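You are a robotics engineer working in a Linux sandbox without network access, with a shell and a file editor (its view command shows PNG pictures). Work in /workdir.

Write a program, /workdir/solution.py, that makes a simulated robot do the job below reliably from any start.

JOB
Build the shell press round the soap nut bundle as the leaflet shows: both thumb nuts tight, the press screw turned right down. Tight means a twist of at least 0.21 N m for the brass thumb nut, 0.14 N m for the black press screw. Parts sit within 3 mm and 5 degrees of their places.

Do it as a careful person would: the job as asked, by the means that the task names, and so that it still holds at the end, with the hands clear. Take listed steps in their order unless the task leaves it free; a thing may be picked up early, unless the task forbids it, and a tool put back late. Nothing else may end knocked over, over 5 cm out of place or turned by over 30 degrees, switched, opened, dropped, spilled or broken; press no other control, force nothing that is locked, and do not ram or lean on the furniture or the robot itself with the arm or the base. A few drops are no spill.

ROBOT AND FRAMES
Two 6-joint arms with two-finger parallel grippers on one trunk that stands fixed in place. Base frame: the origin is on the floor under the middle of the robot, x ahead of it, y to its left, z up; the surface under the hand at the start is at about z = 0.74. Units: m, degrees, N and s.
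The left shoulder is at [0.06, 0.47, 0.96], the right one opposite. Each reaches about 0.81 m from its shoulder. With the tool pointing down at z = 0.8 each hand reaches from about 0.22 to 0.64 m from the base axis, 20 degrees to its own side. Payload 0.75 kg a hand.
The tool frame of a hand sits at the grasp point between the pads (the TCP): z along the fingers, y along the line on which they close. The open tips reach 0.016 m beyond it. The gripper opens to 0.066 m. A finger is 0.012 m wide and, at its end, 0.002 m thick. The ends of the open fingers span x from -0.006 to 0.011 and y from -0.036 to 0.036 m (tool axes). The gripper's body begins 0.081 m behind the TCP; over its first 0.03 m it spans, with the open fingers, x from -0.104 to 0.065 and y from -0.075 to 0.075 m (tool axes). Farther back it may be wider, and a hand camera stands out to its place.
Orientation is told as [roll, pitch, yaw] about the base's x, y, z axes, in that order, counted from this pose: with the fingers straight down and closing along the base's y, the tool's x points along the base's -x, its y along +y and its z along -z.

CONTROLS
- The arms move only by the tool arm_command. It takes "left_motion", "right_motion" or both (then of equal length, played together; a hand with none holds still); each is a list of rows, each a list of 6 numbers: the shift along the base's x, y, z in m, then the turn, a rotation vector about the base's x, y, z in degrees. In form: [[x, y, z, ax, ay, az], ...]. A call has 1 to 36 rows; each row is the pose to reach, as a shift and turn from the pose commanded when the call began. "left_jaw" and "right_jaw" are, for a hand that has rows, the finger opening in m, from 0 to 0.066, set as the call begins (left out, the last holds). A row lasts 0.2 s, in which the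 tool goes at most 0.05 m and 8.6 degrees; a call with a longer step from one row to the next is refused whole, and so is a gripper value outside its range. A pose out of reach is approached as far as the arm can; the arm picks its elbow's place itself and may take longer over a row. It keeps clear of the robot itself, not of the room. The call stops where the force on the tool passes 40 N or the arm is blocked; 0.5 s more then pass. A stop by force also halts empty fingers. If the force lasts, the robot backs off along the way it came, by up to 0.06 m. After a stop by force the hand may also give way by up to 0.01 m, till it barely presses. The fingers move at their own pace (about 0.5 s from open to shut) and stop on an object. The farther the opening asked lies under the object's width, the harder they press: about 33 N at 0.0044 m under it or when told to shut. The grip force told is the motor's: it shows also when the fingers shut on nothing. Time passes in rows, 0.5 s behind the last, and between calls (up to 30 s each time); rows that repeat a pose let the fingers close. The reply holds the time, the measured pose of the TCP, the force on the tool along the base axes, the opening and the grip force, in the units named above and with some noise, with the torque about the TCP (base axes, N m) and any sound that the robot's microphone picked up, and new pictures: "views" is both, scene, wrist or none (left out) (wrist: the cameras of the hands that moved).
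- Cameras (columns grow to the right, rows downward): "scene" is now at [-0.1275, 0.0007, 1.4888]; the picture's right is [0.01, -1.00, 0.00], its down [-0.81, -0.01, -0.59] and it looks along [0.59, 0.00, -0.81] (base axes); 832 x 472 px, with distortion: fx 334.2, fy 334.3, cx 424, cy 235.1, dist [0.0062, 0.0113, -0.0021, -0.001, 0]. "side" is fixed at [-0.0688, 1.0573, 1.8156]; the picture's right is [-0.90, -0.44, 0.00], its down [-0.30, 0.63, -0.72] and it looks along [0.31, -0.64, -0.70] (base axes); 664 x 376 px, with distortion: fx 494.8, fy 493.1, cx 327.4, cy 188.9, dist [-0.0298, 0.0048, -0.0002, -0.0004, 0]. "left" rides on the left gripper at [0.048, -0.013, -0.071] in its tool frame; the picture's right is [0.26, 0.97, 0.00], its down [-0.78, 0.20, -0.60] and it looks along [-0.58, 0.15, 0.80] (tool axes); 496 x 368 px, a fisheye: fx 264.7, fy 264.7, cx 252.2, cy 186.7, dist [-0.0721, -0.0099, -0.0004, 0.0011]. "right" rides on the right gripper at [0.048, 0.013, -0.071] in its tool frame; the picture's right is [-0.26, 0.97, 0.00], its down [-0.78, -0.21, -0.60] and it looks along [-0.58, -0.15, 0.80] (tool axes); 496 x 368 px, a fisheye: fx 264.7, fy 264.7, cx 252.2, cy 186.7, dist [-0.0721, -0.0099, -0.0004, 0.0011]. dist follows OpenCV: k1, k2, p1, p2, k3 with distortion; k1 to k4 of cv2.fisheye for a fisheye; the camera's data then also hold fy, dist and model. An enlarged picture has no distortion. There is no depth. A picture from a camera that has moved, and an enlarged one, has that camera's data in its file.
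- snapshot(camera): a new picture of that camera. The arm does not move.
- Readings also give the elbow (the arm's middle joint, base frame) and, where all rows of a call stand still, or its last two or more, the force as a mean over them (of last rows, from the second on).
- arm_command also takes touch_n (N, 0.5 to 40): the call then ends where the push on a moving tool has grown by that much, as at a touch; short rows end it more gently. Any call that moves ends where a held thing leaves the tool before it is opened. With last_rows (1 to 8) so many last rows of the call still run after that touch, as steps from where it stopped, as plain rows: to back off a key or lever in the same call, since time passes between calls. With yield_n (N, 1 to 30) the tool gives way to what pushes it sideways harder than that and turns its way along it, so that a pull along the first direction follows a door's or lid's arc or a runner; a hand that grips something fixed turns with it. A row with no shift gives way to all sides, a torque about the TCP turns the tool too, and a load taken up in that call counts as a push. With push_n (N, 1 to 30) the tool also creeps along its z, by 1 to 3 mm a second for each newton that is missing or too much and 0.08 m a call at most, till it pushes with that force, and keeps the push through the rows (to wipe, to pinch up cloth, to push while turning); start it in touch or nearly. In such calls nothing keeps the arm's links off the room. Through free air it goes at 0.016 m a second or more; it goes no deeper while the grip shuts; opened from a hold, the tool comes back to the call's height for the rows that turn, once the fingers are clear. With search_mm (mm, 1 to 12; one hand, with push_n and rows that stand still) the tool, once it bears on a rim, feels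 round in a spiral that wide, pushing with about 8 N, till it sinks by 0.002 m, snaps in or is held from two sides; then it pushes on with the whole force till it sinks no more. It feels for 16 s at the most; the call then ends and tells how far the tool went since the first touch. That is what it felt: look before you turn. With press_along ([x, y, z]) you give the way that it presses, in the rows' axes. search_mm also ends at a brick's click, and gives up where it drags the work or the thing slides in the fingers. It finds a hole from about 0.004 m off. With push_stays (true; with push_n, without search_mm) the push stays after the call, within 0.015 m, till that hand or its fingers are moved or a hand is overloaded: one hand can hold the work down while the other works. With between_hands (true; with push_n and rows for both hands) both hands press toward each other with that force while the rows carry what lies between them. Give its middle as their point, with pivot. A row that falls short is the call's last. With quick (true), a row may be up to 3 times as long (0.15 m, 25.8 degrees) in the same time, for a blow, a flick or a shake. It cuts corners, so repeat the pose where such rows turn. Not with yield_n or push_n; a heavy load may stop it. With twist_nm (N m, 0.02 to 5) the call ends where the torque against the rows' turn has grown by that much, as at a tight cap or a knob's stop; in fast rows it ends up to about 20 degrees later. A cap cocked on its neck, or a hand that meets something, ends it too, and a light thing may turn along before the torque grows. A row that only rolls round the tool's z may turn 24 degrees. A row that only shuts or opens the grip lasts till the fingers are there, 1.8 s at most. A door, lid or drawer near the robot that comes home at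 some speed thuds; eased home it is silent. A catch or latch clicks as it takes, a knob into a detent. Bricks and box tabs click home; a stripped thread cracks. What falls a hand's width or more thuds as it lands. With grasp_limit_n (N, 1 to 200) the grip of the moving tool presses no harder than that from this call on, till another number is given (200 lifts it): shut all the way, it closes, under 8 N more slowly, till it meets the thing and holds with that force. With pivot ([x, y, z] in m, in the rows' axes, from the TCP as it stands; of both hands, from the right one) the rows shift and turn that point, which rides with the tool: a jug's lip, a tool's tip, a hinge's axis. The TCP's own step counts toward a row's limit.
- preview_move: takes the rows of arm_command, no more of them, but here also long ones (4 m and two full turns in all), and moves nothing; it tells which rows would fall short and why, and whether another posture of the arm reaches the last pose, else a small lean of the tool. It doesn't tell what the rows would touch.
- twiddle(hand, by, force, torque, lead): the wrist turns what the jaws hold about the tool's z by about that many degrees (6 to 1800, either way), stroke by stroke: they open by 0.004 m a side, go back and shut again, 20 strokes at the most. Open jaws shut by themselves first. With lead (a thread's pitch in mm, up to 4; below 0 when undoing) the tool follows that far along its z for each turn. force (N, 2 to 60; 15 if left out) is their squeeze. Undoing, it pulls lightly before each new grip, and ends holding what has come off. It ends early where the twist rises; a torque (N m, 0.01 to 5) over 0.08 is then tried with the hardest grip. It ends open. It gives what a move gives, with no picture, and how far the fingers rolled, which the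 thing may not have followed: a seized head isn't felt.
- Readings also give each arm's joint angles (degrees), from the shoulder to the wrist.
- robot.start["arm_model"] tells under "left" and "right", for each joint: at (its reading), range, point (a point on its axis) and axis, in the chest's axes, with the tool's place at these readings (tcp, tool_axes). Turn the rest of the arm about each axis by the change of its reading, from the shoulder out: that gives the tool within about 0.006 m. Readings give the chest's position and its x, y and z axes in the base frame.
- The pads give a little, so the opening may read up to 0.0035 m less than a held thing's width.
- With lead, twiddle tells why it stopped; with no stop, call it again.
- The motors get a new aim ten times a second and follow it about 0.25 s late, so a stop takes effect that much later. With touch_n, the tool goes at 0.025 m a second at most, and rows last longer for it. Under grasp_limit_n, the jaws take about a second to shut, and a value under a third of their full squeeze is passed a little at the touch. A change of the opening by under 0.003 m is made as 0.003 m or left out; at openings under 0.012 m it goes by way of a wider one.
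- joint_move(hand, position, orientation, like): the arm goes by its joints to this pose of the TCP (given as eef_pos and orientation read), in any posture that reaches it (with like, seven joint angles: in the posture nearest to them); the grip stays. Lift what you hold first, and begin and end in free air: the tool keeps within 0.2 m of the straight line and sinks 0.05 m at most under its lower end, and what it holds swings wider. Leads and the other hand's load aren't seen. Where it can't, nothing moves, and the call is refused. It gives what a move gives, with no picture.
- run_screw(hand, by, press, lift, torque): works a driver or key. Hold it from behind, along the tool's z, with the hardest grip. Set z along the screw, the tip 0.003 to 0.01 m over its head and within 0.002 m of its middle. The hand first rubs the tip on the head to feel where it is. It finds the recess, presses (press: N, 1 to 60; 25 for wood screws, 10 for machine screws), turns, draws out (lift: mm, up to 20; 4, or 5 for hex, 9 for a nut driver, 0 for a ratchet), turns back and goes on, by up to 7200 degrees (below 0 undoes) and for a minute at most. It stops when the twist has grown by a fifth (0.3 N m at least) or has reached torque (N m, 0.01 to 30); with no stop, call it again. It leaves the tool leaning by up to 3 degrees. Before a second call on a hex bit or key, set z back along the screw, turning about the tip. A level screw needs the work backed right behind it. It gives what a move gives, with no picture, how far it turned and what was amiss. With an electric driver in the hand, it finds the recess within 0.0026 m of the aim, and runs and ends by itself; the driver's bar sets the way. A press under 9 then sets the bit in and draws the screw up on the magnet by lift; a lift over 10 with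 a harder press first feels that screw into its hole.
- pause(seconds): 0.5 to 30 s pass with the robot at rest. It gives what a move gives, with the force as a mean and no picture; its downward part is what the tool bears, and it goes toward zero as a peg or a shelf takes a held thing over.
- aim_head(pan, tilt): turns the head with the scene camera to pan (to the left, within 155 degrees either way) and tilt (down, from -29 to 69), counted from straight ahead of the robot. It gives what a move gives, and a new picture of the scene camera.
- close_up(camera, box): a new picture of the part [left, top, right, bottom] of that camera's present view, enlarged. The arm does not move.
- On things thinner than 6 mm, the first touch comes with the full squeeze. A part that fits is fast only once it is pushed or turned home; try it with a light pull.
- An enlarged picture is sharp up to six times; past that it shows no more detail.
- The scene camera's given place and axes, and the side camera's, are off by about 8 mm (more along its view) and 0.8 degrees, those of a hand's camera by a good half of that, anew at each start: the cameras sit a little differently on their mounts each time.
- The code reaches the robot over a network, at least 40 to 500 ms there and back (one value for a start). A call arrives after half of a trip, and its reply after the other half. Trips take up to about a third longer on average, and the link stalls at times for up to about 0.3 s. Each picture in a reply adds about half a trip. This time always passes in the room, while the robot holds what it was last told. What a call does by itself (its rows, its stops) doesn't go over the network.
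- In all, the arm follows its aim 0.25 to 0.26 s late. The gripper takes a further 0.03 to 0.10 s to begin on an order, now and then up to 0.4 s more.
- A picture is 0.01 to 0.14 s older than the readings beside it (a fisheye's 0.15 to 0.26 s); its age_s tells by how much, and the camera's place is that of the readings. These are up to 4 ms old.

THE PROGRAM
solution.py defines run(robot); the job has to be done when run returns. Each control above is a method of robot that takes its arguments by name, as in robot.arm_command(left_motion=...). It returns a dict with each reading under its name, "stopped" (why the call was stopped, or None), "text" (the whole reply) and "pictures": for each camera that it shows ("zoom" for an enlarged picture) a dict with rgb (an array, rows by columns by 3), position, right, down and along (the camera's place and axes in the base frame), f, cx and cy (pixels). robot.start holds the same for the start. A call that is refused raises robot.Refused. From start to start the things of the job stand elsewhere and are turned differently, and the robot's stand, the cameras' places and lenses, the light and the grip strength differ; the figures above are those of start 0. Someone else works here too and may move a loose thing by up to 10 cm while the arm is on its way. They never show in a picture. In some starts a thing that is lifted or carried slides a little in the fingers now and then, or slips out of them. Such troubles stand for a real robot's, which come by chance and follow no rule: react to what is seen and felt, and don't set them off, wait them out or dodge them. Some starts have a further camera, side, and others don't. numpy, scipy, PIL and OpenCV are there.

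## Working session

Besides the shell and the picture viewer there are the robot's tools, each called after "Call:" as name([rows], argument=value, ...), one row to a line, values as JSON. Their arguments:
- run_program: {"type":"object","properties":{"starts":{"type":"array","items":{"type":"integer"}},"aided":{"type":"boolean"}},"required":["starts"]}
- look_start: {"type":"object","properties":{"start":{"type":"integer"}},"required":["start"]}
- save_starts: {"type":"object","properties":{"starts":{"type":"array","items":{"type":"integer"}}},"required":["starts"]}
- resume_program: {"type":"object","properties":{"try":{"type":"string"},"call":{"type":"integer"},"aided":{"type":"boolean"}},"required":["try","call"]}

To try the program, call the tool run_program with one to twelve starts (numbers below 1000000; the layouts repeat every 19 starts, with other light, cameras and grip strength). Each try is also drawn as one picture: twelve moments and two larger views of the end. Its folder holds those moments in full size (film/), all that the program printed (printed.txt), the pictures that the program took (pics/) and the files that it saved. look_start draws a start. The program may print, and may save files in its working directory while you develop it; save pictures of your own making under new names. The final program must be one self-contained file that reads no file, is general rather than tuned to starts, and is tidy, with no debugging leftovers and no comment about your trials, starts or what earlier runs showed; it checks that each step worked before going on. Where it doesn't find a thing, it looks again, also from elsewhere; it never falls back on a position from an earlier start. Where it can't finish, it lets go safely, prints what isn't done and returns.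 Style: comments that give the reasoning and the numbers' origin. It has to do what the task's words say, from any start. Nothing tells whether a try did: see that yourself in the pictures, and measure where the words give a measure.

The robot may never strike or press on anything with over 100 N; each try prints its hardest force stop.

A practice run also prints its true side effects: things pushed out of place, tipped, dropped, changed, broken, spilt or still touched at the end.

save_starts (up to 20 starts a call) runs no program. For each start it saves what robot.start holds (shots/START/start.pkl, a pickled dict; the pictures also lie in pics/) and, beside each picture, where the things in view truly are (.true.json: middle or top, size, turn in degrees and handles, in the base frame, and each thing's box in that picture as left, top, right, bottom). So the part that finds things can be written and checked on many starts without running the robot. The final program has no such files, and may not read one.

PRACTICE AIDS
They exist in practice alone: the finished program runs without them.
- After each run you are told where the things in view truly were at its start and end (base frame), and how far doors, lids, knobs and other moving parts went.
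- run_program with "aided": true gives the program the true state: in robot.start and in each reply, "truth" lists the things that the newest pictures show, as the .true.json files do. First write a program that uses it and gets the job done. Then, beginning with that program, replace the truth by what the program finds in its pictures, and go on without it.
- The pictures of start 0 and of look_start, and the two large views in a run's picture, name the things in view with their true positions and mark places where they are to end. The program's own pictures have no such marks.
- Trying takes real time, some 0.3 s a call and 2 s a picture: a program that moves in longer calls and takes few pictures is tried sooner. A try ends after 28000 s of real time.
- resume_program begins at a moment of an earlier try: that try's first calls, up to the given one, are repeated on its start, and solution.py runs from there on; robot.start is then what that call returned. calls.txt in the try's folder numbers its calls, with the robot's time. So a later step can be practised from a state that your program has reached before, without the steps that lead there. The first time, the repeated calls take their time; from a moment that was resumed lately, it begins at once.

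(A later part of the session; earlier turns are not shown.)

```bash
cd /workdir && cat src/arm.py src/kin.py src/parts.py
```

```text
class Arm:
    """One arm with its gripper and camera. Poses are true ones, in the head camera's world, unless called read."""

    OPEN = 66 * MM

    def __init__(self, name, start):
        self.name, self.side = name, 1 if name == 'right' else -1
        self.linkage = Linkage(start['arm_model'][name], pose(start['chest position'], np.transpose(start['chest axes'])))
        self.error = ReadingError(self.linkage)
        self.hand = Body('hand', palm_shape(self.side))
        self.fingers = [Body('finger', finger_shape(side), parent=self.hand) for side in (1, -1)]
        self.forearm = Shape().tube(0, 35, 0, self.linkage.fore / MM)
        self.held = None
        self.update(start)
        self.command = self.read     # the pose that the robot has been told to hold
        self.expected = self.joints  # where that command leaves the joints on average, if the hand is free
        self.slack = np.zeros(6)     # how far the command lies beyond that, within the friction bands
        self.camera = Body('camera', place=inv(self.read) @ Picture(start['pictures'][name]).told, parent=self.hand)

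    def update(self, reply):
        turn = Rotation.from_euler('xyz', reply[self.name + '_orientation'], degrees=True).as_matrix()
        self.read = pose(reply[self.name + '_eef_pos'], turn @ DOWN)
        self.hand.pose = self.error.true(self.read)
        self.angles = reply[self.name + '_joint angles']
        self.opening = reply[self.name + '_opening']
        for finger, side in zip(self.fingers, (1, -1)):
            finger.local = pose((0, side * self.opening / 2, 0))

    @property
    def joints(self):
        return self.linkage.angles(self.read)

    def take_stock(self):
        """After a move that the robot has ended, the command is where the hand is."""
        self.command, self.expected, self.slack = self.read, self.joints, np.zeros(6)

    def take(self, part):
        self.held, part.started = part, False
        part.hang_on(self.hand)

    def let_go(self):
        part, self.held = self.held, None
        part.hang_on(None)
        return part

    def grips(self, part):
        """Whether the jaws are as far apart as on this part; the pads give by up to 3.5 mm."""
        return -7 * MM < self.opening - part.width < 5 * MM

    def miss(self, T, within, point=PAD):
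        """How far a point of the hand is from its place at T, in units of within: mm along each tool axis."""
        return np.linalg.norm((apply(self.hand.pose, point) - apply(T, point)) @ T[:3, :3] / MM / within)

    def joints_for(self, T):
        return self.linkage.angles(self.error.read(T))

    def strain(self, T):
        """How awkward a pose is for the arm; infinite if it is out of reach."""
        if self.linkage.stretch(T) > 1.02:
            return math.inf
        read = nudged(T, difference(T, self.error.true(T)))
        stretch = self.linkage.stretch(read)
        roll, bend, spin = np.abs(self.linkage.angles(read)[3:]) / DEG
        # Near the straight arm and the straight wrist, small moves take large turns of the joints.
        if stretch > 0.982 or roll > 70 or spin > 160 or not 7 < bend < 115:
            return math.inf
        return ((max(stretch - 0.92, 0) / 0.05) ** 2 + (roll / 45) ** 2 + (spin / 160) ** 2
                + (max(25 - bend, 0) / 12) ** 2)

    def stand_ins(self, T, opening, load=None):
        """Copies of hand, fingers, forearm and load (a shape and its place in the hand) for the hand at T."""
        _, axes, points = self.linkage.chain(self.linkage.angles(T))
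        bodies = [Body('hand', self.hand.shape, T), Body('forearm', self.forearm, pose(points[2], swing(UP, axes[3])))]
        bodies += [Body('finger', finger.shape, T @ pose((0, side * opening / 2, 0)))
                   for finger, side in zip(self.fingers, (1, -1))]
        return bodies + ([Body('load', load[0], T @ load[1])] if load else [])

    def straight(self, T, start=None):
        """Joint angles along a straight line to T."""
        first = self.linkage.forward(self.expected) if start is None else self.error.read(start)
        change = difference(self.error.read(T), first)
        count = 1 + int(np.linalg.norm(change[:3]) / 0.02)
        return [self.linkage.angles(nudged(first, change * (k + 1) / count)) for k in range(count)]

    def commands(self, path, speed):
        """The poses to command, row by row, to take the joints through path, and the slack that they leave.

        A joint only moves once its command is beyond its friction band, so each joint is commanded that
        much ahead in the way that it goes. The rows start and end gently.
        """
        path = np.array([self.expected] + list(path))
        poses = [self.linkage.forward(q) for q in path]
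        # At full speed a row is 36 mm or 7 degrees, which leaves room for the play within the robot's limits.
        steps = [max(np.linalg.norm(d[:3]) / 0.036, np.linalg.norm(d[3:]) / (7 * DEG), np.abs(turn).max() / (15 * DEG))
                 for d, turn in zip(map(difference, poses[1:], poses), np.diff(path, axis=0))]
        way = np.r_[0, np.cumsum(steps)] / speed + 1e-9 * np.arange(len(path))
        count = math.ceil(way[-1] + min(2, 2 * way[-1]))
        pace = np.minimum(np.minimum(np.arange(count) + 1, count - np.arange(count)), 3)
        reached, slack = path[0], self.slack
        poses = [self.linkage.forward(reached + slack)]
        for s in np.cumsum(pace) / pace.sum() * way[-1]:
            q = np.array([np.interp(s, way, angle) for angle in path.T])
            play = self.linkage.play(q)
            reached, slack = q, np.clip(slack + 5 * (q - reached), -play, play)
            last, change = poses[-1], difference(self.linkage.forward(reached + slack), poses[-1])
            pieces = math.ceil(max(np.linalg.norm(change[:3]) / 0.049, np.linalg.norm(change[3:]) / (8.4 * DEG), 0.1))
            poses += [nudged(last, change * (k + 1) / pieces) for k in range(pieces)]
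        return poses, slack


class Motion:
    """Sends the arms' moves and keeps their readings up to date."""

    def __init__(self, robot):
        self.robot = robot
        self.arms = [Arm(name, robot.start) for name in ('left', 'right')]

    def call(self, control, **arguments):
        try:
            reply = getattr(self.robot, control)(**arguments)
        except self.robot.Refused as refusal:
            raise Setback('the robot refused %s: %s' % (control, refusal))
        if 'left_eef_pos' in reply:
            for arm in self.arms:
                arm.update(reply)
        return reply

    def rows(self, rows, jaws=None, **options):
        """One call of arm_command; rows are changes of each arm's command. Returns why it ended early, if it did."""
        for arm, changes in rows.items():
            options[arm.name + '_motion'] = np.round(np.array(changes) / np.repeat([1, DEG], 3), 6).tolist()
            if jaws is not None:
                options[arm.name + '_jaw'] = float(np.clip(jaws, 0, Arm.OPEN))
        reply = self.call('arm_command', **options)
        trouble = reply['stopped'] or next((key for key in reply if 'out of reach' in key), None)
        for arm, changes in rows.items():
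            arm.command = nudged(arm.command, changes[-1])
            if trouble:
                arm.take_stock()
        return trouble

    def send(self, poses, jaws=None, hold=0, **options):
        """Commands each arm's poses. The first stands for its present command, from which it differs by the sag."""
        count = max(len(p) for p in poses.values()) + hold
        for arm, p in poses.items():
            sag = difference(arm.command, p[0])
            poses[arm] = [nudged(T, sag) for T in p + p[-1:] * (count - len(p))]
        # Rows count from their call's start, and twenty of them stay under half a turn.
        for first in range(1, count, 20):
            rows = {arm: [difference(T, arm.command) for T in p[first:first + 20]] for arm, p in poses.items()}
            trouble = self.rows(rows, jaws if first == 1 else None, **options)
            if trouble:
                raise Setback('a move ended early: %s' % trouble)

    def anchor(self, arm):
        """Commands the hand's present pose outright, so that the command is known whatever went before."""
        told = arm.read
        orientation = Rotation.from_matrix(told[:3, :3] @ DOWN).as_euler('xyz', degrees=True)
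        self.call('joint_move', hand=arm.name, position=told[:3, 3].tolist(), orientation=orientation.tolist(), like=arm.angles)
        arm.take_stock()
        arm.command = told

    def follow(self, paths, speed=1.0, touching=False, **options):
        """Takes arms along paths of joint angles. touching: something may hold the hand back."""
        plans = {arm: arm.commands(path, speed) for arm, path in paths.items()}
        before = {arm: arm.read for arm in paths}
        self.send({arm: plan[0] for arm, plan in plans.items()}, **options)
        for arm, path in paths.items():
            # Each stop scatters by about 0.6 mm, so after a short move only half of the miss is put right.
            travelled = np.linalg.norm(difference(arm.read, before[arm]) * np.repeat([1, 0.2], 3))
            trust = 0 if touching else min(0.45 + travelled / 0.15, 0.85)
            arm.expected, arm.slack = path[-1] + trust * (arm.joints - path[-1]), plans[arm][1]

    def move(self, arm, T, **options):
        self.follow({arm: arm.straight(T)}, **options)

    def peck(self, arm, T, back, **options):
        """Comes at T afresh from so far back, so that the joints always stop on the same side of their play."""
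        start = shifted(T, back)
        self.follow({arm: arm.straight(start) + arm.straight(T, start)}, speed=0.15, hold=1, **options)

    def jaws(self, arms, opening, force=200):
        self.rows({arm: np.zeros((3, 6)) for arm in arms}, opening, grasp_limit_n=force)

    def roll(self, arm, spin, step, wait=0, **options):
        """Turns the last joint alone to spin, by at most step a row, after so many rows at rest.
        Returns whether it was stopped by the twist."""
        spins = np.linspace(arm.expected[5], spin, 1 + math.ceil(abs(spin - arm.expected[5]) / step))
        spins = np.r_[[spins[0]] * wait, spins[1:]]
        for piece in np.array_split(spins, math.ceil(len(spins) / 36)):
            turns = np.outer(piece - arm.expected[5], np.r_[0, 0, 0, arm.command[:3, 2]])
            arm.expected = np.r_[arm.expected[:5], piece[-1]]
            trouble = self.rows({arm: turns}, **options)
            if trouble and 'torque' in trouble:
                return True
            if trouble:
                raise Setback('a turn ended early: %s' % trouble)
        return False

    def relax(self, arms):
        """Takes the command back to where the hand is, so that it neither pushes nor springs away when let go."""
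        poses, before = {}, {arm: arm.joints for arm in arms}
        for arm, now in before.items():
            command = arm.expected + arm.slack
            count = 2 + int(np.abs(command - now).max() / DEG)
            poses[arm] = [arm.linkage.forward(q) for q in np.linspace(command, now, count)]
        self.send(poses, hold=1)
        for arm, now in before.items():
            arm.expected, arm.slack = now, np.zeros(6)


# ----------------------------------------------------------------------------
# The arms
# ----------------------------------------------------------------------------

class Setback(Exception):
    """A step did not go as it should."""


def about_y(angle):
    c, s = math.cos(angle), math.sin(angle)
    return np.array([[c, 0, s], [0, 1, 0], [-s, 0, c]])


def about_z(angle):
    c, s = math.cos(angle), math.sin(angle)
    return np.array([[c, -s, 0], [s, c, 0], [0, 0, 1]])


def tool_axes(azimuth, lean=0.0, roll=0.0):
    """Fingers leaning out of the vertical towards azimuth, then rolled about their own axis."""
    return about_z(azimuth) @ about_y(-lean) @ about_z(roll) @ DOWN


class Linkage:
    """Shoulder yaw and pitch, elbow, forearm roll, wrist pitch and tool roll, from the robot's arm model."""

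    def __init__(self, model, chest):
        points = apply(chest, model['point'])
        self.shoulder, elbow, wrist = points[1], points[3], points[5]
        self.upper = np.linalg.norm(elbow - self.shoulder)
        self.fore = np.linalg.norm(wrist - elbow)
        self.hand = np.linalg.norm(apply(chest, model['tcp']) - wrist)

    def span(self, T):
        """From the shoulder to the wrist."""
        return T[:3, 3] - self.hand * T[:3, 2] - self.shoulder

    def stretch(self, T):
        return np.linalg.norm(self.span(T)) / (self.upper + self.fore)

    def drawn_in(self, T, stretch):
        """T, moved level towards the shoulder if it would stretch the arm more than that."""
        span = self.span(T)
        room = math.sqrt(max((stretch * (self.upper + self.fore)) ** 2 - span[2] ** 2, 0.01))
        return shifted(T, -unit(span * (1, 1, 0)) * max(np.linalg.norm(span[:2]) - room, 0))

    def angles(self, T):
        span, a, b = self.span(T), self.upper, self.fore
        c = np.clip(np.linalg.norm(span), 0.1, 0.999 * (a + b))
        pitch = angle_between(span, UP) - math.acos((a * a + c * c - b * b) / (2 * a * c))
        elbow = math.acos((c * c - a * a - b * b) / (2 * a * b))
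        rest = (about_z(heading(span)) @ about_y(pitch + elbow)).T @ T[:3, :3]
        side = 1 if rest[0, 2] >= 0 else -1  # of the two wrist postures, the one with less forearm roll
        roll, bend = heading(side * rest[:, 2]), side * angle_between(rest[:, 2], UP)
        return np.array([heading(span), pitch, elbow, roll, bend,
                         heading(((about_z(roll) @ about_y(bend)).T @ rest)[:, 0])])

    def chain(self, q):
        """The tool's pose, the joints' axes, and a point on each axis."""
        yawed = about_z(q[0])
        forearm = yawed @ about_y(q[1] + q[2]) @ about_z(q[3])
        tool = forearm @ about_y(q[4]) @ about_z(q[5])
        elbow = self.shoulder + self.upper * (yawed @ about_y(q[1]))[:, 2]
        wrist = elbow + self.fore * forearm[:, 2]
        axes = np.array([UP, yawed[:, 1], yawed[:, 1], forearm[:, 2], forearm[:, 1], tool[:, 2]])
        points = np.array([self.shoulder, self.shoulder, elbow, wrist, wrist, wrist])
        return pose(wrist + self.hand * tool[:, 2], tool), axes, points

    def forward(self, q):
        return self.chain(q)[0]

    def jacobian(self, q):
        T, axes, points = self.chain(q)
        return np.c_[np.cross(axes, T[:3, 3] - points), axes].T

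    def play(self, q):
        """Half the width of each joint's friction band; the shoulder's grows with the weight it holds out."""
        out = self.upper * math.sin(q[1]) + self.fore * math.sin(q[1] + q[2])
        return np.array([0.08, max(1.5 * out - 0.05, 0.3), 0.2, 0.15, 0.08, 0.05]) * DEG


class ReadingError:
    """Where the hand truly is, given what the motors read, learnt from looks at known things.

    A Gaussian process: fixed offsets of the joints, of the head camera's world and of the fingers, which
    carry over to any posture, and a rest that holds only near the posture where it was seen.
    """

    JOINTS = np.array([0.5, 0.8, 1.0, 1.5, 1.5, 2.5]) * DEG
    REST = np.repeat([1.5 * MM, 0.35 * DEG], 3)

    def __init__(self, linkage):
        self.linkage = linkage
        self.seen = []  # the read pose, the error found there and its covariance
        self.solve()

    def causes(self, read):
        world = freedom((10, 10, 2), (0.1, 0.1, 0.8), about=-read[:3, 3])
        tool = freedom((0.7, 0.7, 0), (0.3, 0.3, 0), read[:3, :3])
        return np.c_[self.linkage.jacobian(self.linkage.angles(read)) * self.JOINTS, world, tool]

    def kernel(self, read):
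        apart = (((self.poses[:, :3, 3] - read[:3, 3]) / 0.2) ** 2
                 + ((self.poses[:, :3, 2] - read[:3, 2]) / 0.7) ** 2).sum(axis=1)
        return self.causes(read) @ self.all_causes.T + np.kron(np.exp(-0.5 * apart), np.diag(self.REST ** 2))

    def solve(self):
        self.poses = np.array([read for read, _, _ in self.seen]).reshape(-1, 4, 4)
        self.all_causes = np.vstack([np.zeros((0, 16))] + [self.causes(read) for read in self.poses])
        gram = np.vstack([np.zeros((0, len(self.all_causes)))] + [self.kernel(read) for read in self.poses])
        for k, (_, _, covariance) in enumerate(self.seen):
            # Older looks were at other things, whose own places are a little off; the newest one rules.
            aged = np.diag(self.REST ** 2) * (0.4 if k < len(self.seen) - 1 else 0.001)
            gram[6 * k:6 * k + 6, 6 * k:6 * k + 6] += covariance + aged
        self.precision = np.linalg.inv(gram)
        self.weights = self.precision @ np.ravel([error for _, error, _ in self.seen])

    def learn(self, read, true, covariance):
        self.seen = self.seen[-29:] + [(read, difference(true, read), covariance)]
        self.solve()

    def true(self, read):
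        return nudged(read, self.kernel(read) @ self.weights)

    def read(self, true):
        read = true
        for _ in range(3):
            read = nudged(read, difference(true, self.true(read)))
        return read

    def doubt(self, read):
        """How far the true pose may be from the predicted one, as columns of one-sigma changes."""
        causes, kernel = self.causes(read), self.kernel(read)
        return np.linalg.cholesky(causes @ causes.T + np.diag(2 * self.REST ** 2) - kernel @ self.precision @ kernel.T)


# ----------------------------------------------------------------------------
# The kit and the gripper. Sizes are in mm, measured on the parts; each part's origin is the
# middle of its underside.
# ----------------------------------------------------------------------------

TABLE = 0.740
BOARD_TOP = TABLE + 8 * MM
BOARD_HALF = np.array([300, 145]) * MM
POST = 66 * MM  # from the frame's middle to either post
TIP = 16 * MM  # how far the fingers reach beyond the TCP
PAD = np.array([1, 0, 13]) * MM  # where they bear on a part, in the tool's axes


def board_shape():
    shape = Shape(2 * math.pi).box((-300, -145, 0), (300, 145, 8), 2, step=4)
    for x in (165, 235):  # the bridge's rests
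        shape.box((x - 4, -103, 8), (x + 4, -67, 18))
    holder = [(13, 8), (10, 8), (10, 30), (6.5, 30), (6.5, 9)]
    return shape.lathe(holder, at=(200, 80)).tube(6.5, 10, 8, 30, at=(200, 80))


def frame_shape():
    shape = Shape(math.pi).box((-88, -52, 0), (88, 52, 16), 3)
    ring = [(39, 16), (34.4, 16), (34.4, 21), (31.3, 21), (30.3, 20), (30.3, 16), (0, 16)]
    shape.lathe(ring, skip=(1, 3)).tube(30.3, 34.4, 16, 20.6)
    post = [(12, 16), (7, 16), (7, 129.6), (4, 129.6), (4, 149.4), (2.8, 150.6), (0, 150.6)]
    for x in (-66, 66):
        shape.lathe(post, at=(x, 0), skip=(3, 4)).tube(0, 7, 16, 129.6, (x, 0)).tube(0, 4, 129.6, 150, (x, 0))
    return shape


def cup_shape():
    profile = [(0, 0), (29.5, 0), (29.5, 44), (26.5, 44), (26.5, 3)]
    return Shape().lathe(profile).tube(26.5, 29.5, 0, 44).tube(0, 29.5, 0, 3)


def sieve_shape():
    profile = [(0, 0), (24.4, 0), (25.8, 1.4), (25.8, 6), (29.5, 6), (29.5, 16), (25.7, 16), (24.5, 14.8),
               (24.5, 10), (0, 10)]
    return Shape().lathe(profile, skip=(2, 3)).tube(24.9, 29.5, 6, 16).tube(0, 25, 0, 10)


def basket_shape():
    profile = [(22.4, 5), (22.4, 0), (24, 0), (24, 48), (22.4, 48), (22.4, 5)]
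    return Shape().lathe(profile, skip=(1,)).tube(22.4, 24, 0, 48)


def bundle_shape():
    barrel = [(0, 0), (14.8, 0), (18.6, 5), (19.8, 12.5), (19.1, 21.8), (16.5, 27), (9, 30), (0, 30)]
    shape = Shape().lathe(barrel, smooth=True).lathe([(9, 30), (7.5, 30), (5.3, 30), (0, 30)])
    return shape.tube(0, 19, 5, 22).tube(0, 15.5, 0, 27.5).tube(0, 9, 27.5, 30)


def ram_shape():
    profile = [(0, 0), (21, 0), (21, 8), (9, 8), (9, 29), (8, 30), (0, 30)]
    return Shape().lathe(profile, skip=(4,)).tube(0, 21, 0, 8).tube(0, 9, 8, 29.5)


def bridge_shape():
    shape = Shape(math.pi).box((-82, -15, 0), (82, 15, 12))
    for x in (-66, 66):
        shape.lathe([(7, 12), (4.4, 12), (4.4, 11)], at=(x, 0))
    return shape.lathe([(11, 12), (11, 13.4), (7.6, 13.4), (6.3, 12.2), (6.3, 11)], skip=(2,))


def nut_shape():
    profile = [(4.3, 1), (4.3, 0), (7.5, 0), (7.5, 5), (13.8, 5), (13.8, 14), (4.3, 14), (4.3, 13)]
    return Shape().lathe(profile).tube(0, 13.8, 5, 14).tube(0, 7.5, 0, 5)


def screw_shape():
    shape = Shape(math.pi / 3).lathe([(0, 0), (4.6, 0), (5.9, 1.3), (5.9, 38.3)], skip=(2,)).tube(0, 5.9, 0, 38.3)
    # The knob has six lobes, one of them on the x axis, and a 1 mm chamfer on top.
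    a = np.arange(72) * math.pi / 36
    out = np.c_[np.cos(a), np.sin(a), 0 * a]
    r = 21.1 + 1.9 * np.cos(6 * a)[:, None]
    tangents = unit(np.cross(UP, out) * r - out * 6 * 1.9 * np.sin(6 * a)[:, None])
    normals = np.cross(tangents, UP)
    shape.add(out * r + UP * 38.3, tangents, normals, -UP, True)
    shape.add(out * r + UP * 49, tangents, normals, unit(normals + UP), False)
    shape.add(out * (r - 1) + UP * 50, tangents, unit(normals + UP), UP, True)
    for lobe in out[::12]:
        shape.tube(0, 6, 38.3, 49.3, lobe[:2] * 17)
    return shape.tube(0, 19.2, 38.3, 49.3)


def finger_shape(side):
    """In the tool's axes with the jaws shut. Three straight edges outline it in the hand's camera."""
    mirror = np.array([1, side, 1])
    corners = [(x, y, z) for xs, ys, z in (((-1.2, 8.7), (0, 2), 16), ((-23, 21), (6, 28), -45),
                                           ((-23, 23), (4, 28), -81)) for x in xs for y in ys]
    shape = Shape().hull(np.array(corners) * mirror)
    for a, b in (((8.7, 0, 16), (-1.2, 0, 16)), ((-1.2, 0, 16), (-17.6, 4.5, -30)), ((8.7, 1.9, 16), (13.9, 13.2, -10))):
        shape.line(mirror * a, mirror * b, (1, 0, -1), (1, 0, -1), step=1)
    return shape


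def palm_shape(side):
    """The finger rail, the wrist, the unused camera on one side and the fisheye on the other."""
    shape = Shape().block((-30, -75, -111), (30, 75, -81)).block((-35, -45, -235), (35, 45, -111))
    return shape.block((-104, -25, -145), (-30, 25, -81)).block((30, 13 * side - 12, -95), (66, 13 * side + 12, -66))
```

```bash
cd /workdir && cat src/find.py | head -250; cat exp/wrap.py; cat dev.sh build.sh sum.sh lg.sh
```

```text
# ----------------------------------------------------------------------------
# Finding things in the head camera's picture of the whole table
# ----------------------------------------------------------------------------

def mosaic(tiles):
    """Joins overlapping close-ups of one view; they are exposed differently, so they are blended."""
    f = tiles[0]['f']
    spans = [(np.array([[0, 0], t['rgb'].shape[1::-1]]) - (t['cx'], t['cy'])) * f / t['f'] for t in tiles]
    low, high = np.min(spans, axis=(0, 1)), np.max(spans, axis=(0, 1))
    size = tuple(int(n) for n in high - low)
    total = np.zeros((size[1], size[0], 4), np.float32)
    for tile in tiles:
        k = f / tile['f']
        rows, columns = (np.minimum(np.arange(n) + 1, n - np.arange(n)).clip(0, 60) for n in tile['rgb'].shape[:2])
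        weight = np.outer(rows, columns).astype(np.float32)[..., None]
        onto = np.c_[k * np.eye(2), -low - 0.5 - k * (np.array([tile['cx'], tile['cy']]) - 0.5)]
        total += cv2.warpAffine(np.dstack([tile['rgb'] * weight, weight]), onto, size, flags=cv2.INTER_CUBIC)
    rgb = (total[..., :3] / np.maximum(total[..., 3:], 0.01)).clip(0, 255)
    return Picture({**tiles[0], 'rgb': rgb, 'cx': -low[0], 'cy': -low[1]})


def grid(low, high, step):
    xs, ys = (np.arange(a, b + step / 2, step) for a, b in zip(low, high))
    return np.stack(np.meshgrid(xs, ys), axis=-1).reshape(-1, 2)


def inside_board(board, places):
    """How far the places are inside the board's edge; below zero off the board."""
    flat = (np.asarray(places)[..., :2] - board.position[:2]) @ board.pose[:2, :2]
    return (BOARD_HALF - np.abs(flat)).min(axis=-1)


def surface(board, places):
    return np.where(inside_board(board, places) > 0, BOARD_TOP, TABLE)


def stood(board, shape, axes, places):
    """Where the shape's origin is when it lies with these axes and its middle over the places."""
    depth = ((shape.skin - shape.middle) @ axes.T)[:, 2].min()
    return np.concatenate([places, (surface(board, places) - depth)[..., None]], axis=-1) - axes @ shape.middle


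def support_of(views, body, scenery):
    return Fit(views, [body], {}, scenery).support()


def fit_part(views, part, scenery, board, shift=4.0, tilt=10.0, turn=10.0):
    """Fits a loose part, which may lie tilted. Returns its support: the share of its edges that show."""
    def freedoms(along, up, tilt, turn):
        spin = 0 if part.shape.round else turn
        return np.c_[freedom((along, along, up)),
                     freedom(0, (tilt, tilt, spin), part.pose[:3, :3], part.middle - part.position)]

    Fit(views, [part], {part: freedoms(shift, 2, tilt, turn)}, scenery).search(1500).refine()
    loose, support = part.pose, support_of(views, part, scenery)[0]
    if angle_between(part.axis, UP) < 12 * DEG:
        # Flat on the board or table is the likelier pose, if it explains the edges about as well.
        axes = swing(part.axis, UP) @ loose[:3, :3]
        foot = apply(loose, part.shape.skin[part.shape.skin[:, 2] < 1 * MM])
        on_board = inside_board(board, foot).max() > 2 * MM
        origin = part.middle - axes @ part.shape.middle
        part.pose = pose((*origin[:2], BOARD_TOP if on_board else TABLE), axes)
        Fit(views, [part], {part: freedoms(2, 1, 0, 2)}, scenery).refine()
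        flat = support_of(views, part, scenery)[0]
        if flat > support - 0.04:
            return flat
        part.pose = loose
    return support


def tilts(step):
    """Attitudes of a round part all over the sphere, so many degrees apart."""
    return [rot(UP * a) @ rot([tilt * DEG, 0, 0]) for tilt in range(step, 180, step)
            for a in np.arange(0, 2 * math.pi, step * DEG / math.sin(tilt * DEG))] + [DOWN]


def turn_over(views, part, scenery, board):
    """A tilted part has much the same outline in many attitudes, the bundle most of all. So all are tried
    about its middle, and the one that explains the most edge wins; the less tilted, if they tie."""
    (picture, camera), middle, first = views[0], part.middle, part.pose
    credit = picture.edge_credit(max(2, 0.8 * MM * picture.focal[0] / np.linalg.norm(middle - camera.position)))
    shifts = np.random.default_rng(0).standard_normal((150, 3))
    scores = []
    for axes in tilts(12):
        part.pose = pose(middle - axes @ part.shape.middle, axes)
        t = Traces(picture, camera, part, [part], {part: freedom(1.5)}, 5)
        earned = picture.look_up(credit, t.pixels + np.einsum('nik,sk->sni', t.motion, shifts), t.layer)
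        scores.append(((earned - 0.3).sum(axis=1).max(), part.pose))
    offers = []
    for part.pose in [first] + [T for _, T in sorted(scores, key=lambda item: -item[0])[:4]]:
        fit_part(views, part, scenery, board, 2, 6, 20)
        support, count = support_of(views, part, scenery)
        offers.append(((support - 0.5) * count * (1 + 0.06 * part.axis[2]), support, part.pose))
    _, support, part.pose = max(offers, key=lambda offer: offer[0])
    return support


class Survey:
    """One picture of the work area, in which things are looked for by their outlines.

    What has been found is struck out, so that the rest is sought among the edges left over.
    """

    AREA = (0.20, -0.52), (0.72, 0.52)  # from the robot's base plate to the leaflet, and within reach

    def __init__(self, picture, camera=None):
        self.picture = picture
        self.camera = camera or Body('scene', place=picture.told)
        self.explained = np.zeros(picture.edges.shape[1:], np.uint8)
        self.credits = {}

    def pixels(self, points):
        return self.picture.project(apply(inv(self.camera.pose), points))

    def view_of(self, body):
        half = (body.shape.radius + 25 * MM) * self.picture.focal[0] / np.linalg.norm(body.middle - self.camera.position)
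        return [(self.picture.around(self.pixels(body.middle), half), self.camera)]

    def strike_out(self, body):
        for skin in body.shape.skins:
            outline = cv2.convexHull(self.pixels(apply(body.pose, skin)).round().astype(np.int32))
            cv2.fillConvexPoly(self.explained, outline, 1)
            cv2.polylines(self.explained, [outline], True, 1, 5)

    def strike_out_edges(self, body):
        """For the board: parts lie on it and across its rim, so only its own edges are taken away."""
        t = Traces(self.picture, self.camera, body, [body], {}, 1)
        for k, layer in enumerate(self.picture.edges):
            band = np.zeros(layer.shape, np.uint8)
            for pixel in t.pixels[(t.layer - k + 1) % DIRECTIONS < 3].round().astype(int):
                cv2.circle(band, tuple(pixel.tolist()), 5, 1, -1)
            layer[band > 0] = False
        self.picture.measure_edges()
        self.credits = {}

    def places(self, board, shape, step):
        """The places of the work area with enough unexplained edge round them to be this shape."""
        places = grid(*self.AREA, step)
        middles = np.c_[places, surface(board, places) + shape.middle[2]]
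        places, pixels = (a[self.picture.shows(apply(inv(self.camera.pose), middles))] for a in (places, self.pixels(middles)))
        half = shape.radius * self.picture.focal[0] / ((TABLE - self.camera.position[2]) / self.camera.axis[2])
        left_over = (self.picture.edges.any(axis=0) & (self.explained == 0)).astype(np.float32)
        length = cv2.boxFilter(left_over, -1, (int(2 * half),) * 2, normalize=False)
        behind_board = apply(inv(board.pose), np.c_[places, 0 * places[:, 0]])[:, 1] > BOARD_HALF[1] + 25 * MM
        return places[(self.picture.look_up(length[None], pixels, 0) > 2.5 * half) & ~behind_board]

    def scan(self, shape, poses, tolerance):
        """Scores the shape at many poses, given as (axes, origins) pairs; the best ones come first."""
        if tolerance not in self.credits:
            self.credits[tolerance] = self.picture.edge_credit(tolerance)
        credit, back = self.credits[tolerance], inv(self.camera.pose)
        focal, centre = self.picture.focal.astype(np.float32), self.picture.centre.astype(np.float32)
        found = []
        for axes, origins in poses:
            # The outline changes little over 15 cm, so one serves a whole block of places.
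            blocks = np.floor(origins[:, :2] / 0.15) @ (1, 100)
            for block in np.unique(blocks):
                these = origins[blocks == block]
                trial = Body('trial', shape, pose(these.mean(axis=0), axes))
                t = Traces(self.picture, self.camera, trial, [trial], {}, max(5, 150 * shape.radius))
                if len(t.index) < 12:
                    continue
                points = (apply(back, t.world).astype(np.float32)
                          + ((these - trial.position) @ back[:3, :3].T).astype(np.float32)[:, None])
                pixels = points[..., :2] / points[..., 2:] * focal + centre
                earned = self.picture.look_up(credit, pixels, t.layer)
                score = (earned * (1 - 0.8 * self.picture.look_up(self.explained[None], pixels, 0))).mean(axis=1)
                for _ in range(2):
                    best = np.argmax(score)
                    found.append((score[best], pose(these[best], axes)))
                    score[np.linalg.norm(these - these[best], axis=1) < 20 * MM] = -1
        return [T for score, T in sorted(found, key=lambda item: -item[0]) if score > 0.12]

    def find_board(self, board):
        """Finds the board, long side towards the robot; as it lies level, it also levels the camera."""
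        places = grid((0.40, -0.30), (0.66, 0.30), 10 * MM)
        origins = np.c_[places, np.full(len(places), TABLE)]
        poses = [(rot(UP * turn * DEG), origins) for turn in range(-120, -59, 2)]
        for T in self.scan(board.shape, poses, 9)[:3]:
            board.pose, self.camera.pose = T, self.picture.told
            free = {self.camera: freedom(8, 0.8), board: freedom((10, 10, 0), (0, 0, 2))}
            if Fit([(self.picture, self.camera)], [board], free, [board]).search(1200).refine(4).support()[0] > 0.45:
                self.strike_out_edges(board)
                return True
        return False

    def find_board_again(self, board):
        """The head has not moved, but the board lies loose on the table."""
        view, before = [(self.picture, self.camera)], board.pose
        fit = Fit(view, [board], {board: freedom((4, 4, 0), (0, 0, 1))}, [board]).search(800).refine(4)
        if fit.support()[0] < 0.45 and not self.find_board(board):
            board.pose = before
        self.strike_out_edges(board)

    def candidates(self, part, board, scenery, toppled):
        """The best few fitted poses of a part, standing or in any attitude, with their support."""
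        shape = part.shape
        attitudes = [rot(UP * a) for a in np.arange(0, shape.period, shape.period / shape.turns)]
        if toppled and part.name == 'bridge':  # one end propped up, rolled over an edge, on its side or back
            tips = [(0, 13), (0, 25), (0, -13), (0, -25), (22, 0), (-22, 0), (90, 0), (-90, 0), (180, 0)]
            attitudes = [axes @ rot([roll * DEG, pitch * DEG, 0]) for axes in attitudes for roll, pitch in tips]
        elif toppled:
            attitudes = tilts(22)
        step = max(2.5 * MM, shape.radius / 20)
        places = self.places(board, shape, step)
        poses = [(axes, stood(board, shape, axes, places)) for axes in attitudes]
        results, tried = [], []
        for T in self.scan(shape, poses, 2.5 if step < 3 * MM else 5):
            trial = Body(part.name, shape, T)
            if any(np.linalg.norm(trial.middle - middle) < 15 * MM and angle_between(trial.axis, axis) < 30 * DEG
                   for middle, axis in tried):
                continue
            tried.append((trial.middle, trial.axis))
            tilt = 0 if part.name == 'frame' else 10
            support = fit_part(self.view_of(trial), trial, scenery + [trial], board, 1.2 * step / MM, tilt, 5)
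            results.append((support, trial.pose))
            if len(results) == (6 if toppled else 3):
                break
        return results

    def find(self, parts, board, known):
        """Finds the parts, the clearest first. Returns those that it did not find."""
        missing, known = list(parts), list(known)
        for toppled, enough in ((False, 0.75), (True, 0.68)):
            offers = []
            for part in missing:
                if not any(part.shape is other.shape for _, other, _ in offers):
                    offers += [(support, part, T) for attitude in {False, toppled}
                               for support, T in self.candidates(part, board, known, attitude)]
            for support, like, T in sorted(offers, key=lambda offer: -offer[0]):
                part = next((part for part in missing if part.shape is like.shape), None)
                trial = Body('trial', like.shape, T)
                if part and support > enough and all(gap(trial, other) > -4 * MM for other in known if other is not board):
                    part.pose = T
                    if part.axis[2] < 0.98 and part.name != 'bridge':
                        turn_over(self.view_of(part), part, known + [part], board)
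                    missing.remove(part)
                    known.append(part)
                    self.strike_out(part)
        return missing


# ---- development wrapper (not part of the final program) ----
import os, pickle, time, traceback, glob
np.set_printoptions(precision=1, suppress=True, linewidth=200)
_LOG = open('log.txt', 'w')
_N = [0]; _T = [0.0]; _JOB = [None]; _TRUTH = {}
os.makedirs('looks', exist_ok=True)
_U = np.repeat([MM, DEG], 3)
def log(*a): print('%3d %4.0f' % (_N[0], _T[0]), *a, file=_LOG, flush=True)
def _ps(b): return '%s t%.1f' % (b.position / MM, angle_between(b.axis, UP) / DEG) + ('' if b.shape.round else ' y%.1f' % (heading(b.pose[:, 0]) / DEG))

def _state(J):
    c = J.cell; bodies = [c.board, c.frame] + c.parts
    def par(b): return None if b.parent is None else 'frame' if b.parent is c.frame else [a.name for a in J.arms if a.hand is b.parent][0]
    return dict(bodies=[(b.local.copy(), par(b), {k: v for k, v in vars(b).items() if isinstance(v, (bool, int, float))}) for b in bodies],
                arms=[dict(cam=a.camera.local, seen=a.error.seen, command=a.command, expected=a.expected, slack=a.slack, read=a.read, opening=a.opening,
                           held=a.held and c.parts.index(a.held)) for a in J.arms],
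                head={k: v for k, v in (J.eyes.head or {}).items() if k != 'rgb'}, head_pose=J.eyes.head_pose, n=_N[0])
def _restore(J, s):
    c = J.cell
    for b, (local, par, attrs) in zip([c.board, c.frame] + c.parts, s['bodies']):
        b.parent = None if par is None else c.frame if par == 'frame' else [a.hand for a in J.arms if a.name == par][0]
        b.local = pose(local[:3, 3], Rotation.from_matrix(local[:3, :3]).as_matrix())
        for k in ('found', 'fitted', 'started', 'tight'):
            if k in attrs: setattr(b, k, attrs[k])
    for a, d in zip(J.arms, s['arms']):
        a.camera.local, a.error.seen, a.expected, a.slack = d['cam'], list(d['seen']), d['expected'], d['slack']
        a.command = d.get('command', d['read']); a.error.solve(); a.held = None if d['held'] is None else c.parts[d['held']]
        a.read = d['read']; a.hand.pose = a.error.true(a.read); a.opening = d['opening']
        for f, side in zip(a.fingers, (1, -1)): f.local = pose((0, side * a.opening / 2, 0))
    J.eyes.head, J.eyes.head_pose = s['head'], s['head_pose']; _N[0] = s['n']

def _hook(cls, name, before=None, after=None):
    if not hasattr(cls, name): return
    f = getattr(cls, name)
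    def g(self, *a, **k):
        ctx = before(self, *a, **k) if before else None
        try: r = f(self, *a, **k)
        except Setback as e:
            if not getattr(e, 'logged', 0): log('!! SETBACK in', name, ':', e); e.logged = 1
            if after and name == 'look': after(self, None, ctx, *a, **k)
            raise
        if after: after(self, r, ctx, *a, **k)
        return r
    setattr(cls, name, g)

_PICS = []; _LAST = []
_NAMES = dict(cup='drip cup', sieve='sieve', basket='basket', bundle='bundle', ram='wooden ram', bridge='bridge', nut='brass thumb', screw='press screw', frame='press frame')
def _true(b):
    ts = [t for t in _LAST if _NAMES[b.name] in t.get('name', '') and 'centre' in t]
    if not ts: return ''
    t = min(ts, key=lambda t: np.linalg.norm(np.array(t['centre']) - b.middle))
    return ' TRUE%s y%.0f t%.0f' % ((np.array(t['centre']) / MM).round().astype(int), t['yaw'], t.get('tilt', -1))
def _call_after(M, r, ctx, control, **k):
    _N[0] += 1; _T[0] = r.get('t', _T[0]) or _T[0]
    for t in r.get('truth') or []:
        if isinstance(t, dict): _TRUTH.setdefault(_N[0], []).append(t)
    if control in ('snapshot', 'close_up'):
        _PICS.extend(r['pictures'].values())
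        if control == 'snapshot' or len(_PICS) == 1: _LAST.clear()
        _LAST.extend(t for t in r.get('truth') or [] if t not in _LAST)
        return
    s = ''
    for a in M.arms:
        if a.name + '_motion' in k or k.get('hand') == a.name:
            s += ' %s %s o%.1f F%s w%s' % (a.name[0], a.hand.position / MM, a.opening / MM, np.array(r[a.name + '_ft_force']).round().astype(int), np.array(r[a.name + '_joint angles'][4:]).round().astype(int))
            if 'twist_nm' in k: s += ' tw%.2f g%.0f' % (-np.dot(r[a.name + '_wrist_torque'], a.read[:3, 2]), r[a.name + '_grip_force'])
            if a.held: s += ' %s%s' % (a.held.name[:3], (inv(_JOB[0].cell.frame.pose @ a.held.seat) @ a.held.pose)[:3, 3] / MM)
    log('  ', control[:7], s, (r.get('stopped') or '')[:75])
    extra = [l for l in r['text'].split('\n') if l.strip() and not any(l.startswith(w) for w in ('chest', 'left_', 'right_', 'head pan', 't:', 'left joints', 'right joints', 'stopped in'))]
    if control == 'twiddle' or extra and control != 'aim_head':
        log('     TEXT', {x: y for x, y in k.items() if 'motion' not in x}, ' / '.join(extra))
_hook(Motion, 'call', after=_call_after)

def _overlay(pic, cam, bodies, scenery):
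    im = np.ascontiguousarray(pic.rgb[..., ::-1]).astype(np.uint8)
    for t in Fit([(pic, cam)], bodies, {}, scenery).traces(5):
        o, w = pic.edges_across(t.pixels, t.normals, 5)
        ok = (w * (np.abs(o) < np.hypot(0.9, 0.3e-3 * t.scale)[:, None])).max(1) > 0.2
        for p, g in zip(t.pixels, ok): cv2.circle(im, (int(p[0] * 16), int(p[1] * 16)), 14, (0, 255, 0) if g else (255, 0, 255), -1, cv2.LINE_AA, 4)
    return im
def _look_before(E, arm, focus=None, *a, **k):
    _PICS.clear(); s = focus or arm.held
    return arm.hand.pose, s and (s.local if s is arm.held else s.pose), _state(_JOB[0])
def _look_after(E, r, ctx, arm, focus=None, *a, **k):
    c = E.cell; s = focus or arm.held; pics = [Picture(p) for p in _PICS]
    if not pics: return
    pickle.dump((ctx[2], arm.name, focus and ([c.board, c.frame] + c.parts).index(focus), _PICS), open('looks/%03d.pkl' % _N[0], 'wb'))
    v = [(p, arm.camera) for p in pics]
    m = 'LOOK %s d%s sup %.2f/%d' % (arm.name[0], difference(arm.hand.pose, ctx[0]) / _U, *Fit(v[:1], c.standing(), {}, c.scenery()).support())
    if s:
        d = difference(s.local if s is arm.held else s.pose, ctx[1]) / _U
        m += ' | %s sup %.2f/%d d%s %s' % (s.name, *support_of(v[-1:], s, c.scenery()), d, _ps(s) if s is not arm.held else '')
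        if s.parent is c.frame: o = inv(s.seat) @ s.local; m += ' seat%s t%.1f' % (o[:3, 3] / MM, angle_between(o[:3, 2], UP) / DEG)
        m += _true(s)
    log(m)
    ims = [_overlay(p, arm.camera, c.standing() + ([arm.held] if arm.held else []), c.scenery()) for p in pics]
    cv2.imwrite('looks/%03d.jpg' % _N[0], np.hstack([cv2.resize(i, (i.shape[1] * 368 // i.shape[0], 368), interpolation=cv2.INTER_AREA) for i in ims]))
_hook(Eyes, 'look', _look_before, _look_after)
def _survey_before(E, *a, **k): _PICS.clear(); return _state(_JOB[0])
def _survey_after(E, r, ctx, *a, **k):
    c = E.cell
    pickle.dump((ctx, _PICS), open('looks/%03d_survey.pkl' % _N[0], 'wb'))
    log('SURVEY', ' | '.join(b.name[:3] + (_ps(b) if getattr(b, 'found', 1) else ' MISSING' + _true(b)) for b in [c.frame] + c.parts if not getattr(b, 'fitted', 0)))
    log('  TRUTH', ' | '.join(b.name[:3] + _true(b)[5:] for b in [c.frame] + c.parts if not getattr(b, 'fitted', 0)))
_hook(Eyes, 'survey', _survey_before, _survey_after)
_hook(Eyes, 'calibrate', lambda E, a: a.camera.local, lambda E, r, ctx, a: log('MOUNT', a.name, difference(a.camera.local, ctx) / _U))
_hook(Cell, 'route'); _hook(Motion, 'send'); _hook(Motion, 'roll'); _hook(Job, 'bring'); _hook(Cell, 'plan_put_aside')
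_hook(Cell, 'plan', None, lambda C, r, ctx, part, *a, **k: log('PLAN', part.name, r[0].name, r[1], None if r[3] is None else r[3][:3, 3] / MM))
_hook(Cell, 'plan_drag', None, lambda C, r, ctx: log('DRAG', [(a.name, (np.array(w) / (1, MM, DEG, DEG)).round().tolist()) for a, w in r[0].items()], r[1][:3, 3] / MM, heading(r[1][:, 0]) / DEG))
def _mark(name):
    def before(J, *a, **k):
        log('==', name, *[x.name for x in a if hasattr(x, 'name')])
        pickle.dump(_state(J), open('ck_%03d.pkl' % _N[0], 'wb'))
    _hook(Job, name, before)
for _n in ('take_posts', 'drag', 'fit', 'pick', 'set_down', 'insert', 'release', 'screw_on', 'check_seated', 'recover', 'finish', 'tighten', 'seek'): _mark(_n)
def _settle_after(J, r, ctx, arm, T, within, point=PAD, **k):
    log('   settled', (apply(arm.hand.pose, point) - apply(T, point)) @ T[:3, :3] / MM, 'rot', difference(arm.hand.pose, T)[3:] / DEG)
_hook(Job, 'settle', None, _settle_after)

RESUME = None
class Shim:
    def __init__(self, real, start): self.real, self.start = real, start
    def __getattr__(self, n): return getattr(self.real, n)
def run(robot):
    t0 = time.time()
    if RESUME and robot.start["t"] > 0:
        first = pickle.load(open('/workdir/runs/%s/start.pkl' % RESUME[0], 'rb'))
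        robot = Shim(robot, first)
    pickle.dump(robot.start, open('start.pkl', 'wb'))
    J = _JOB[0] = Job(robot)
    try:
        if isinstance(robot, Shim):
            _restore(J, pickle.load(open('/workdir/runs/%s/ck_%03d.pkl' % RESUME[:2], 'rb')))
            exec(RESUME[2], {**globals(), 'J': J, 'c': J.cell, 'left': J.arms[0], 'right': J.arms[1], 'M': J.motion})
        else:
            J.run()
    except Exception:
        log(traceback.format_exc()); print('EXC', traceback.format_exc().strip().split('\n')[-1])
    log('END fitted', sum(p.fitted for p in J.cell.parts), 'real %.0f s' % (time.time() - t0), 'cpu %.0f' % time.process_time())
    print('fitted', sum(p.fitted for p in J.cell.parts), 'real %.0f s' % (time.time() - t0))
#!/bin/sh
# dev.sh [run ck code]  -> solution.py with the logging wrapper
cd /workdir && ./build.sh src/cell.py src/eyes.py src/job.py exp/wrap.py
if [ -n "$1" ]; then printf 'RESUME = ("%s", %s, """%s""")\n' "$1" "$2" "$3" >> solution.py; fi
#!/bin/sh
# build.sh extra...   -> solution.py
cd /workdir && cat src/geom.py src/parts.py src/fit.py src/find.py src/kin.py src/arm.py "$@" > solution.py && python3 -m py_compile solution.py && wc -l solution.py
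#!/bin/sh
# sum.sh runprefix : plan lines, setbacks and end of each log
for d in /workdir/runs/$1*; do echo "## $(basename $d)"; grep -E 'SETBACK|END|Error|TEXT' $d/log.txt | sed 's/  */ /g; s/!! SETBACK in //' | cut -c1-${2:-150} | head -${3:-12}; done
#!/bin/sh
# lg.sh runprefix [from] [to] [width]
d=$(ls -d /workdir/runs/$1* | head -1)
sed 's/  */ /g; s/\[ /[/g; s/^ //; s/arm_com //' $d/log.txt | awk -v a=${2:-0} -v b=${3:-99999} '($1+0>=a && $1+0<=b) || $1 !~ /^[0-9]+$/' | cut -c1-${4:-230}
```

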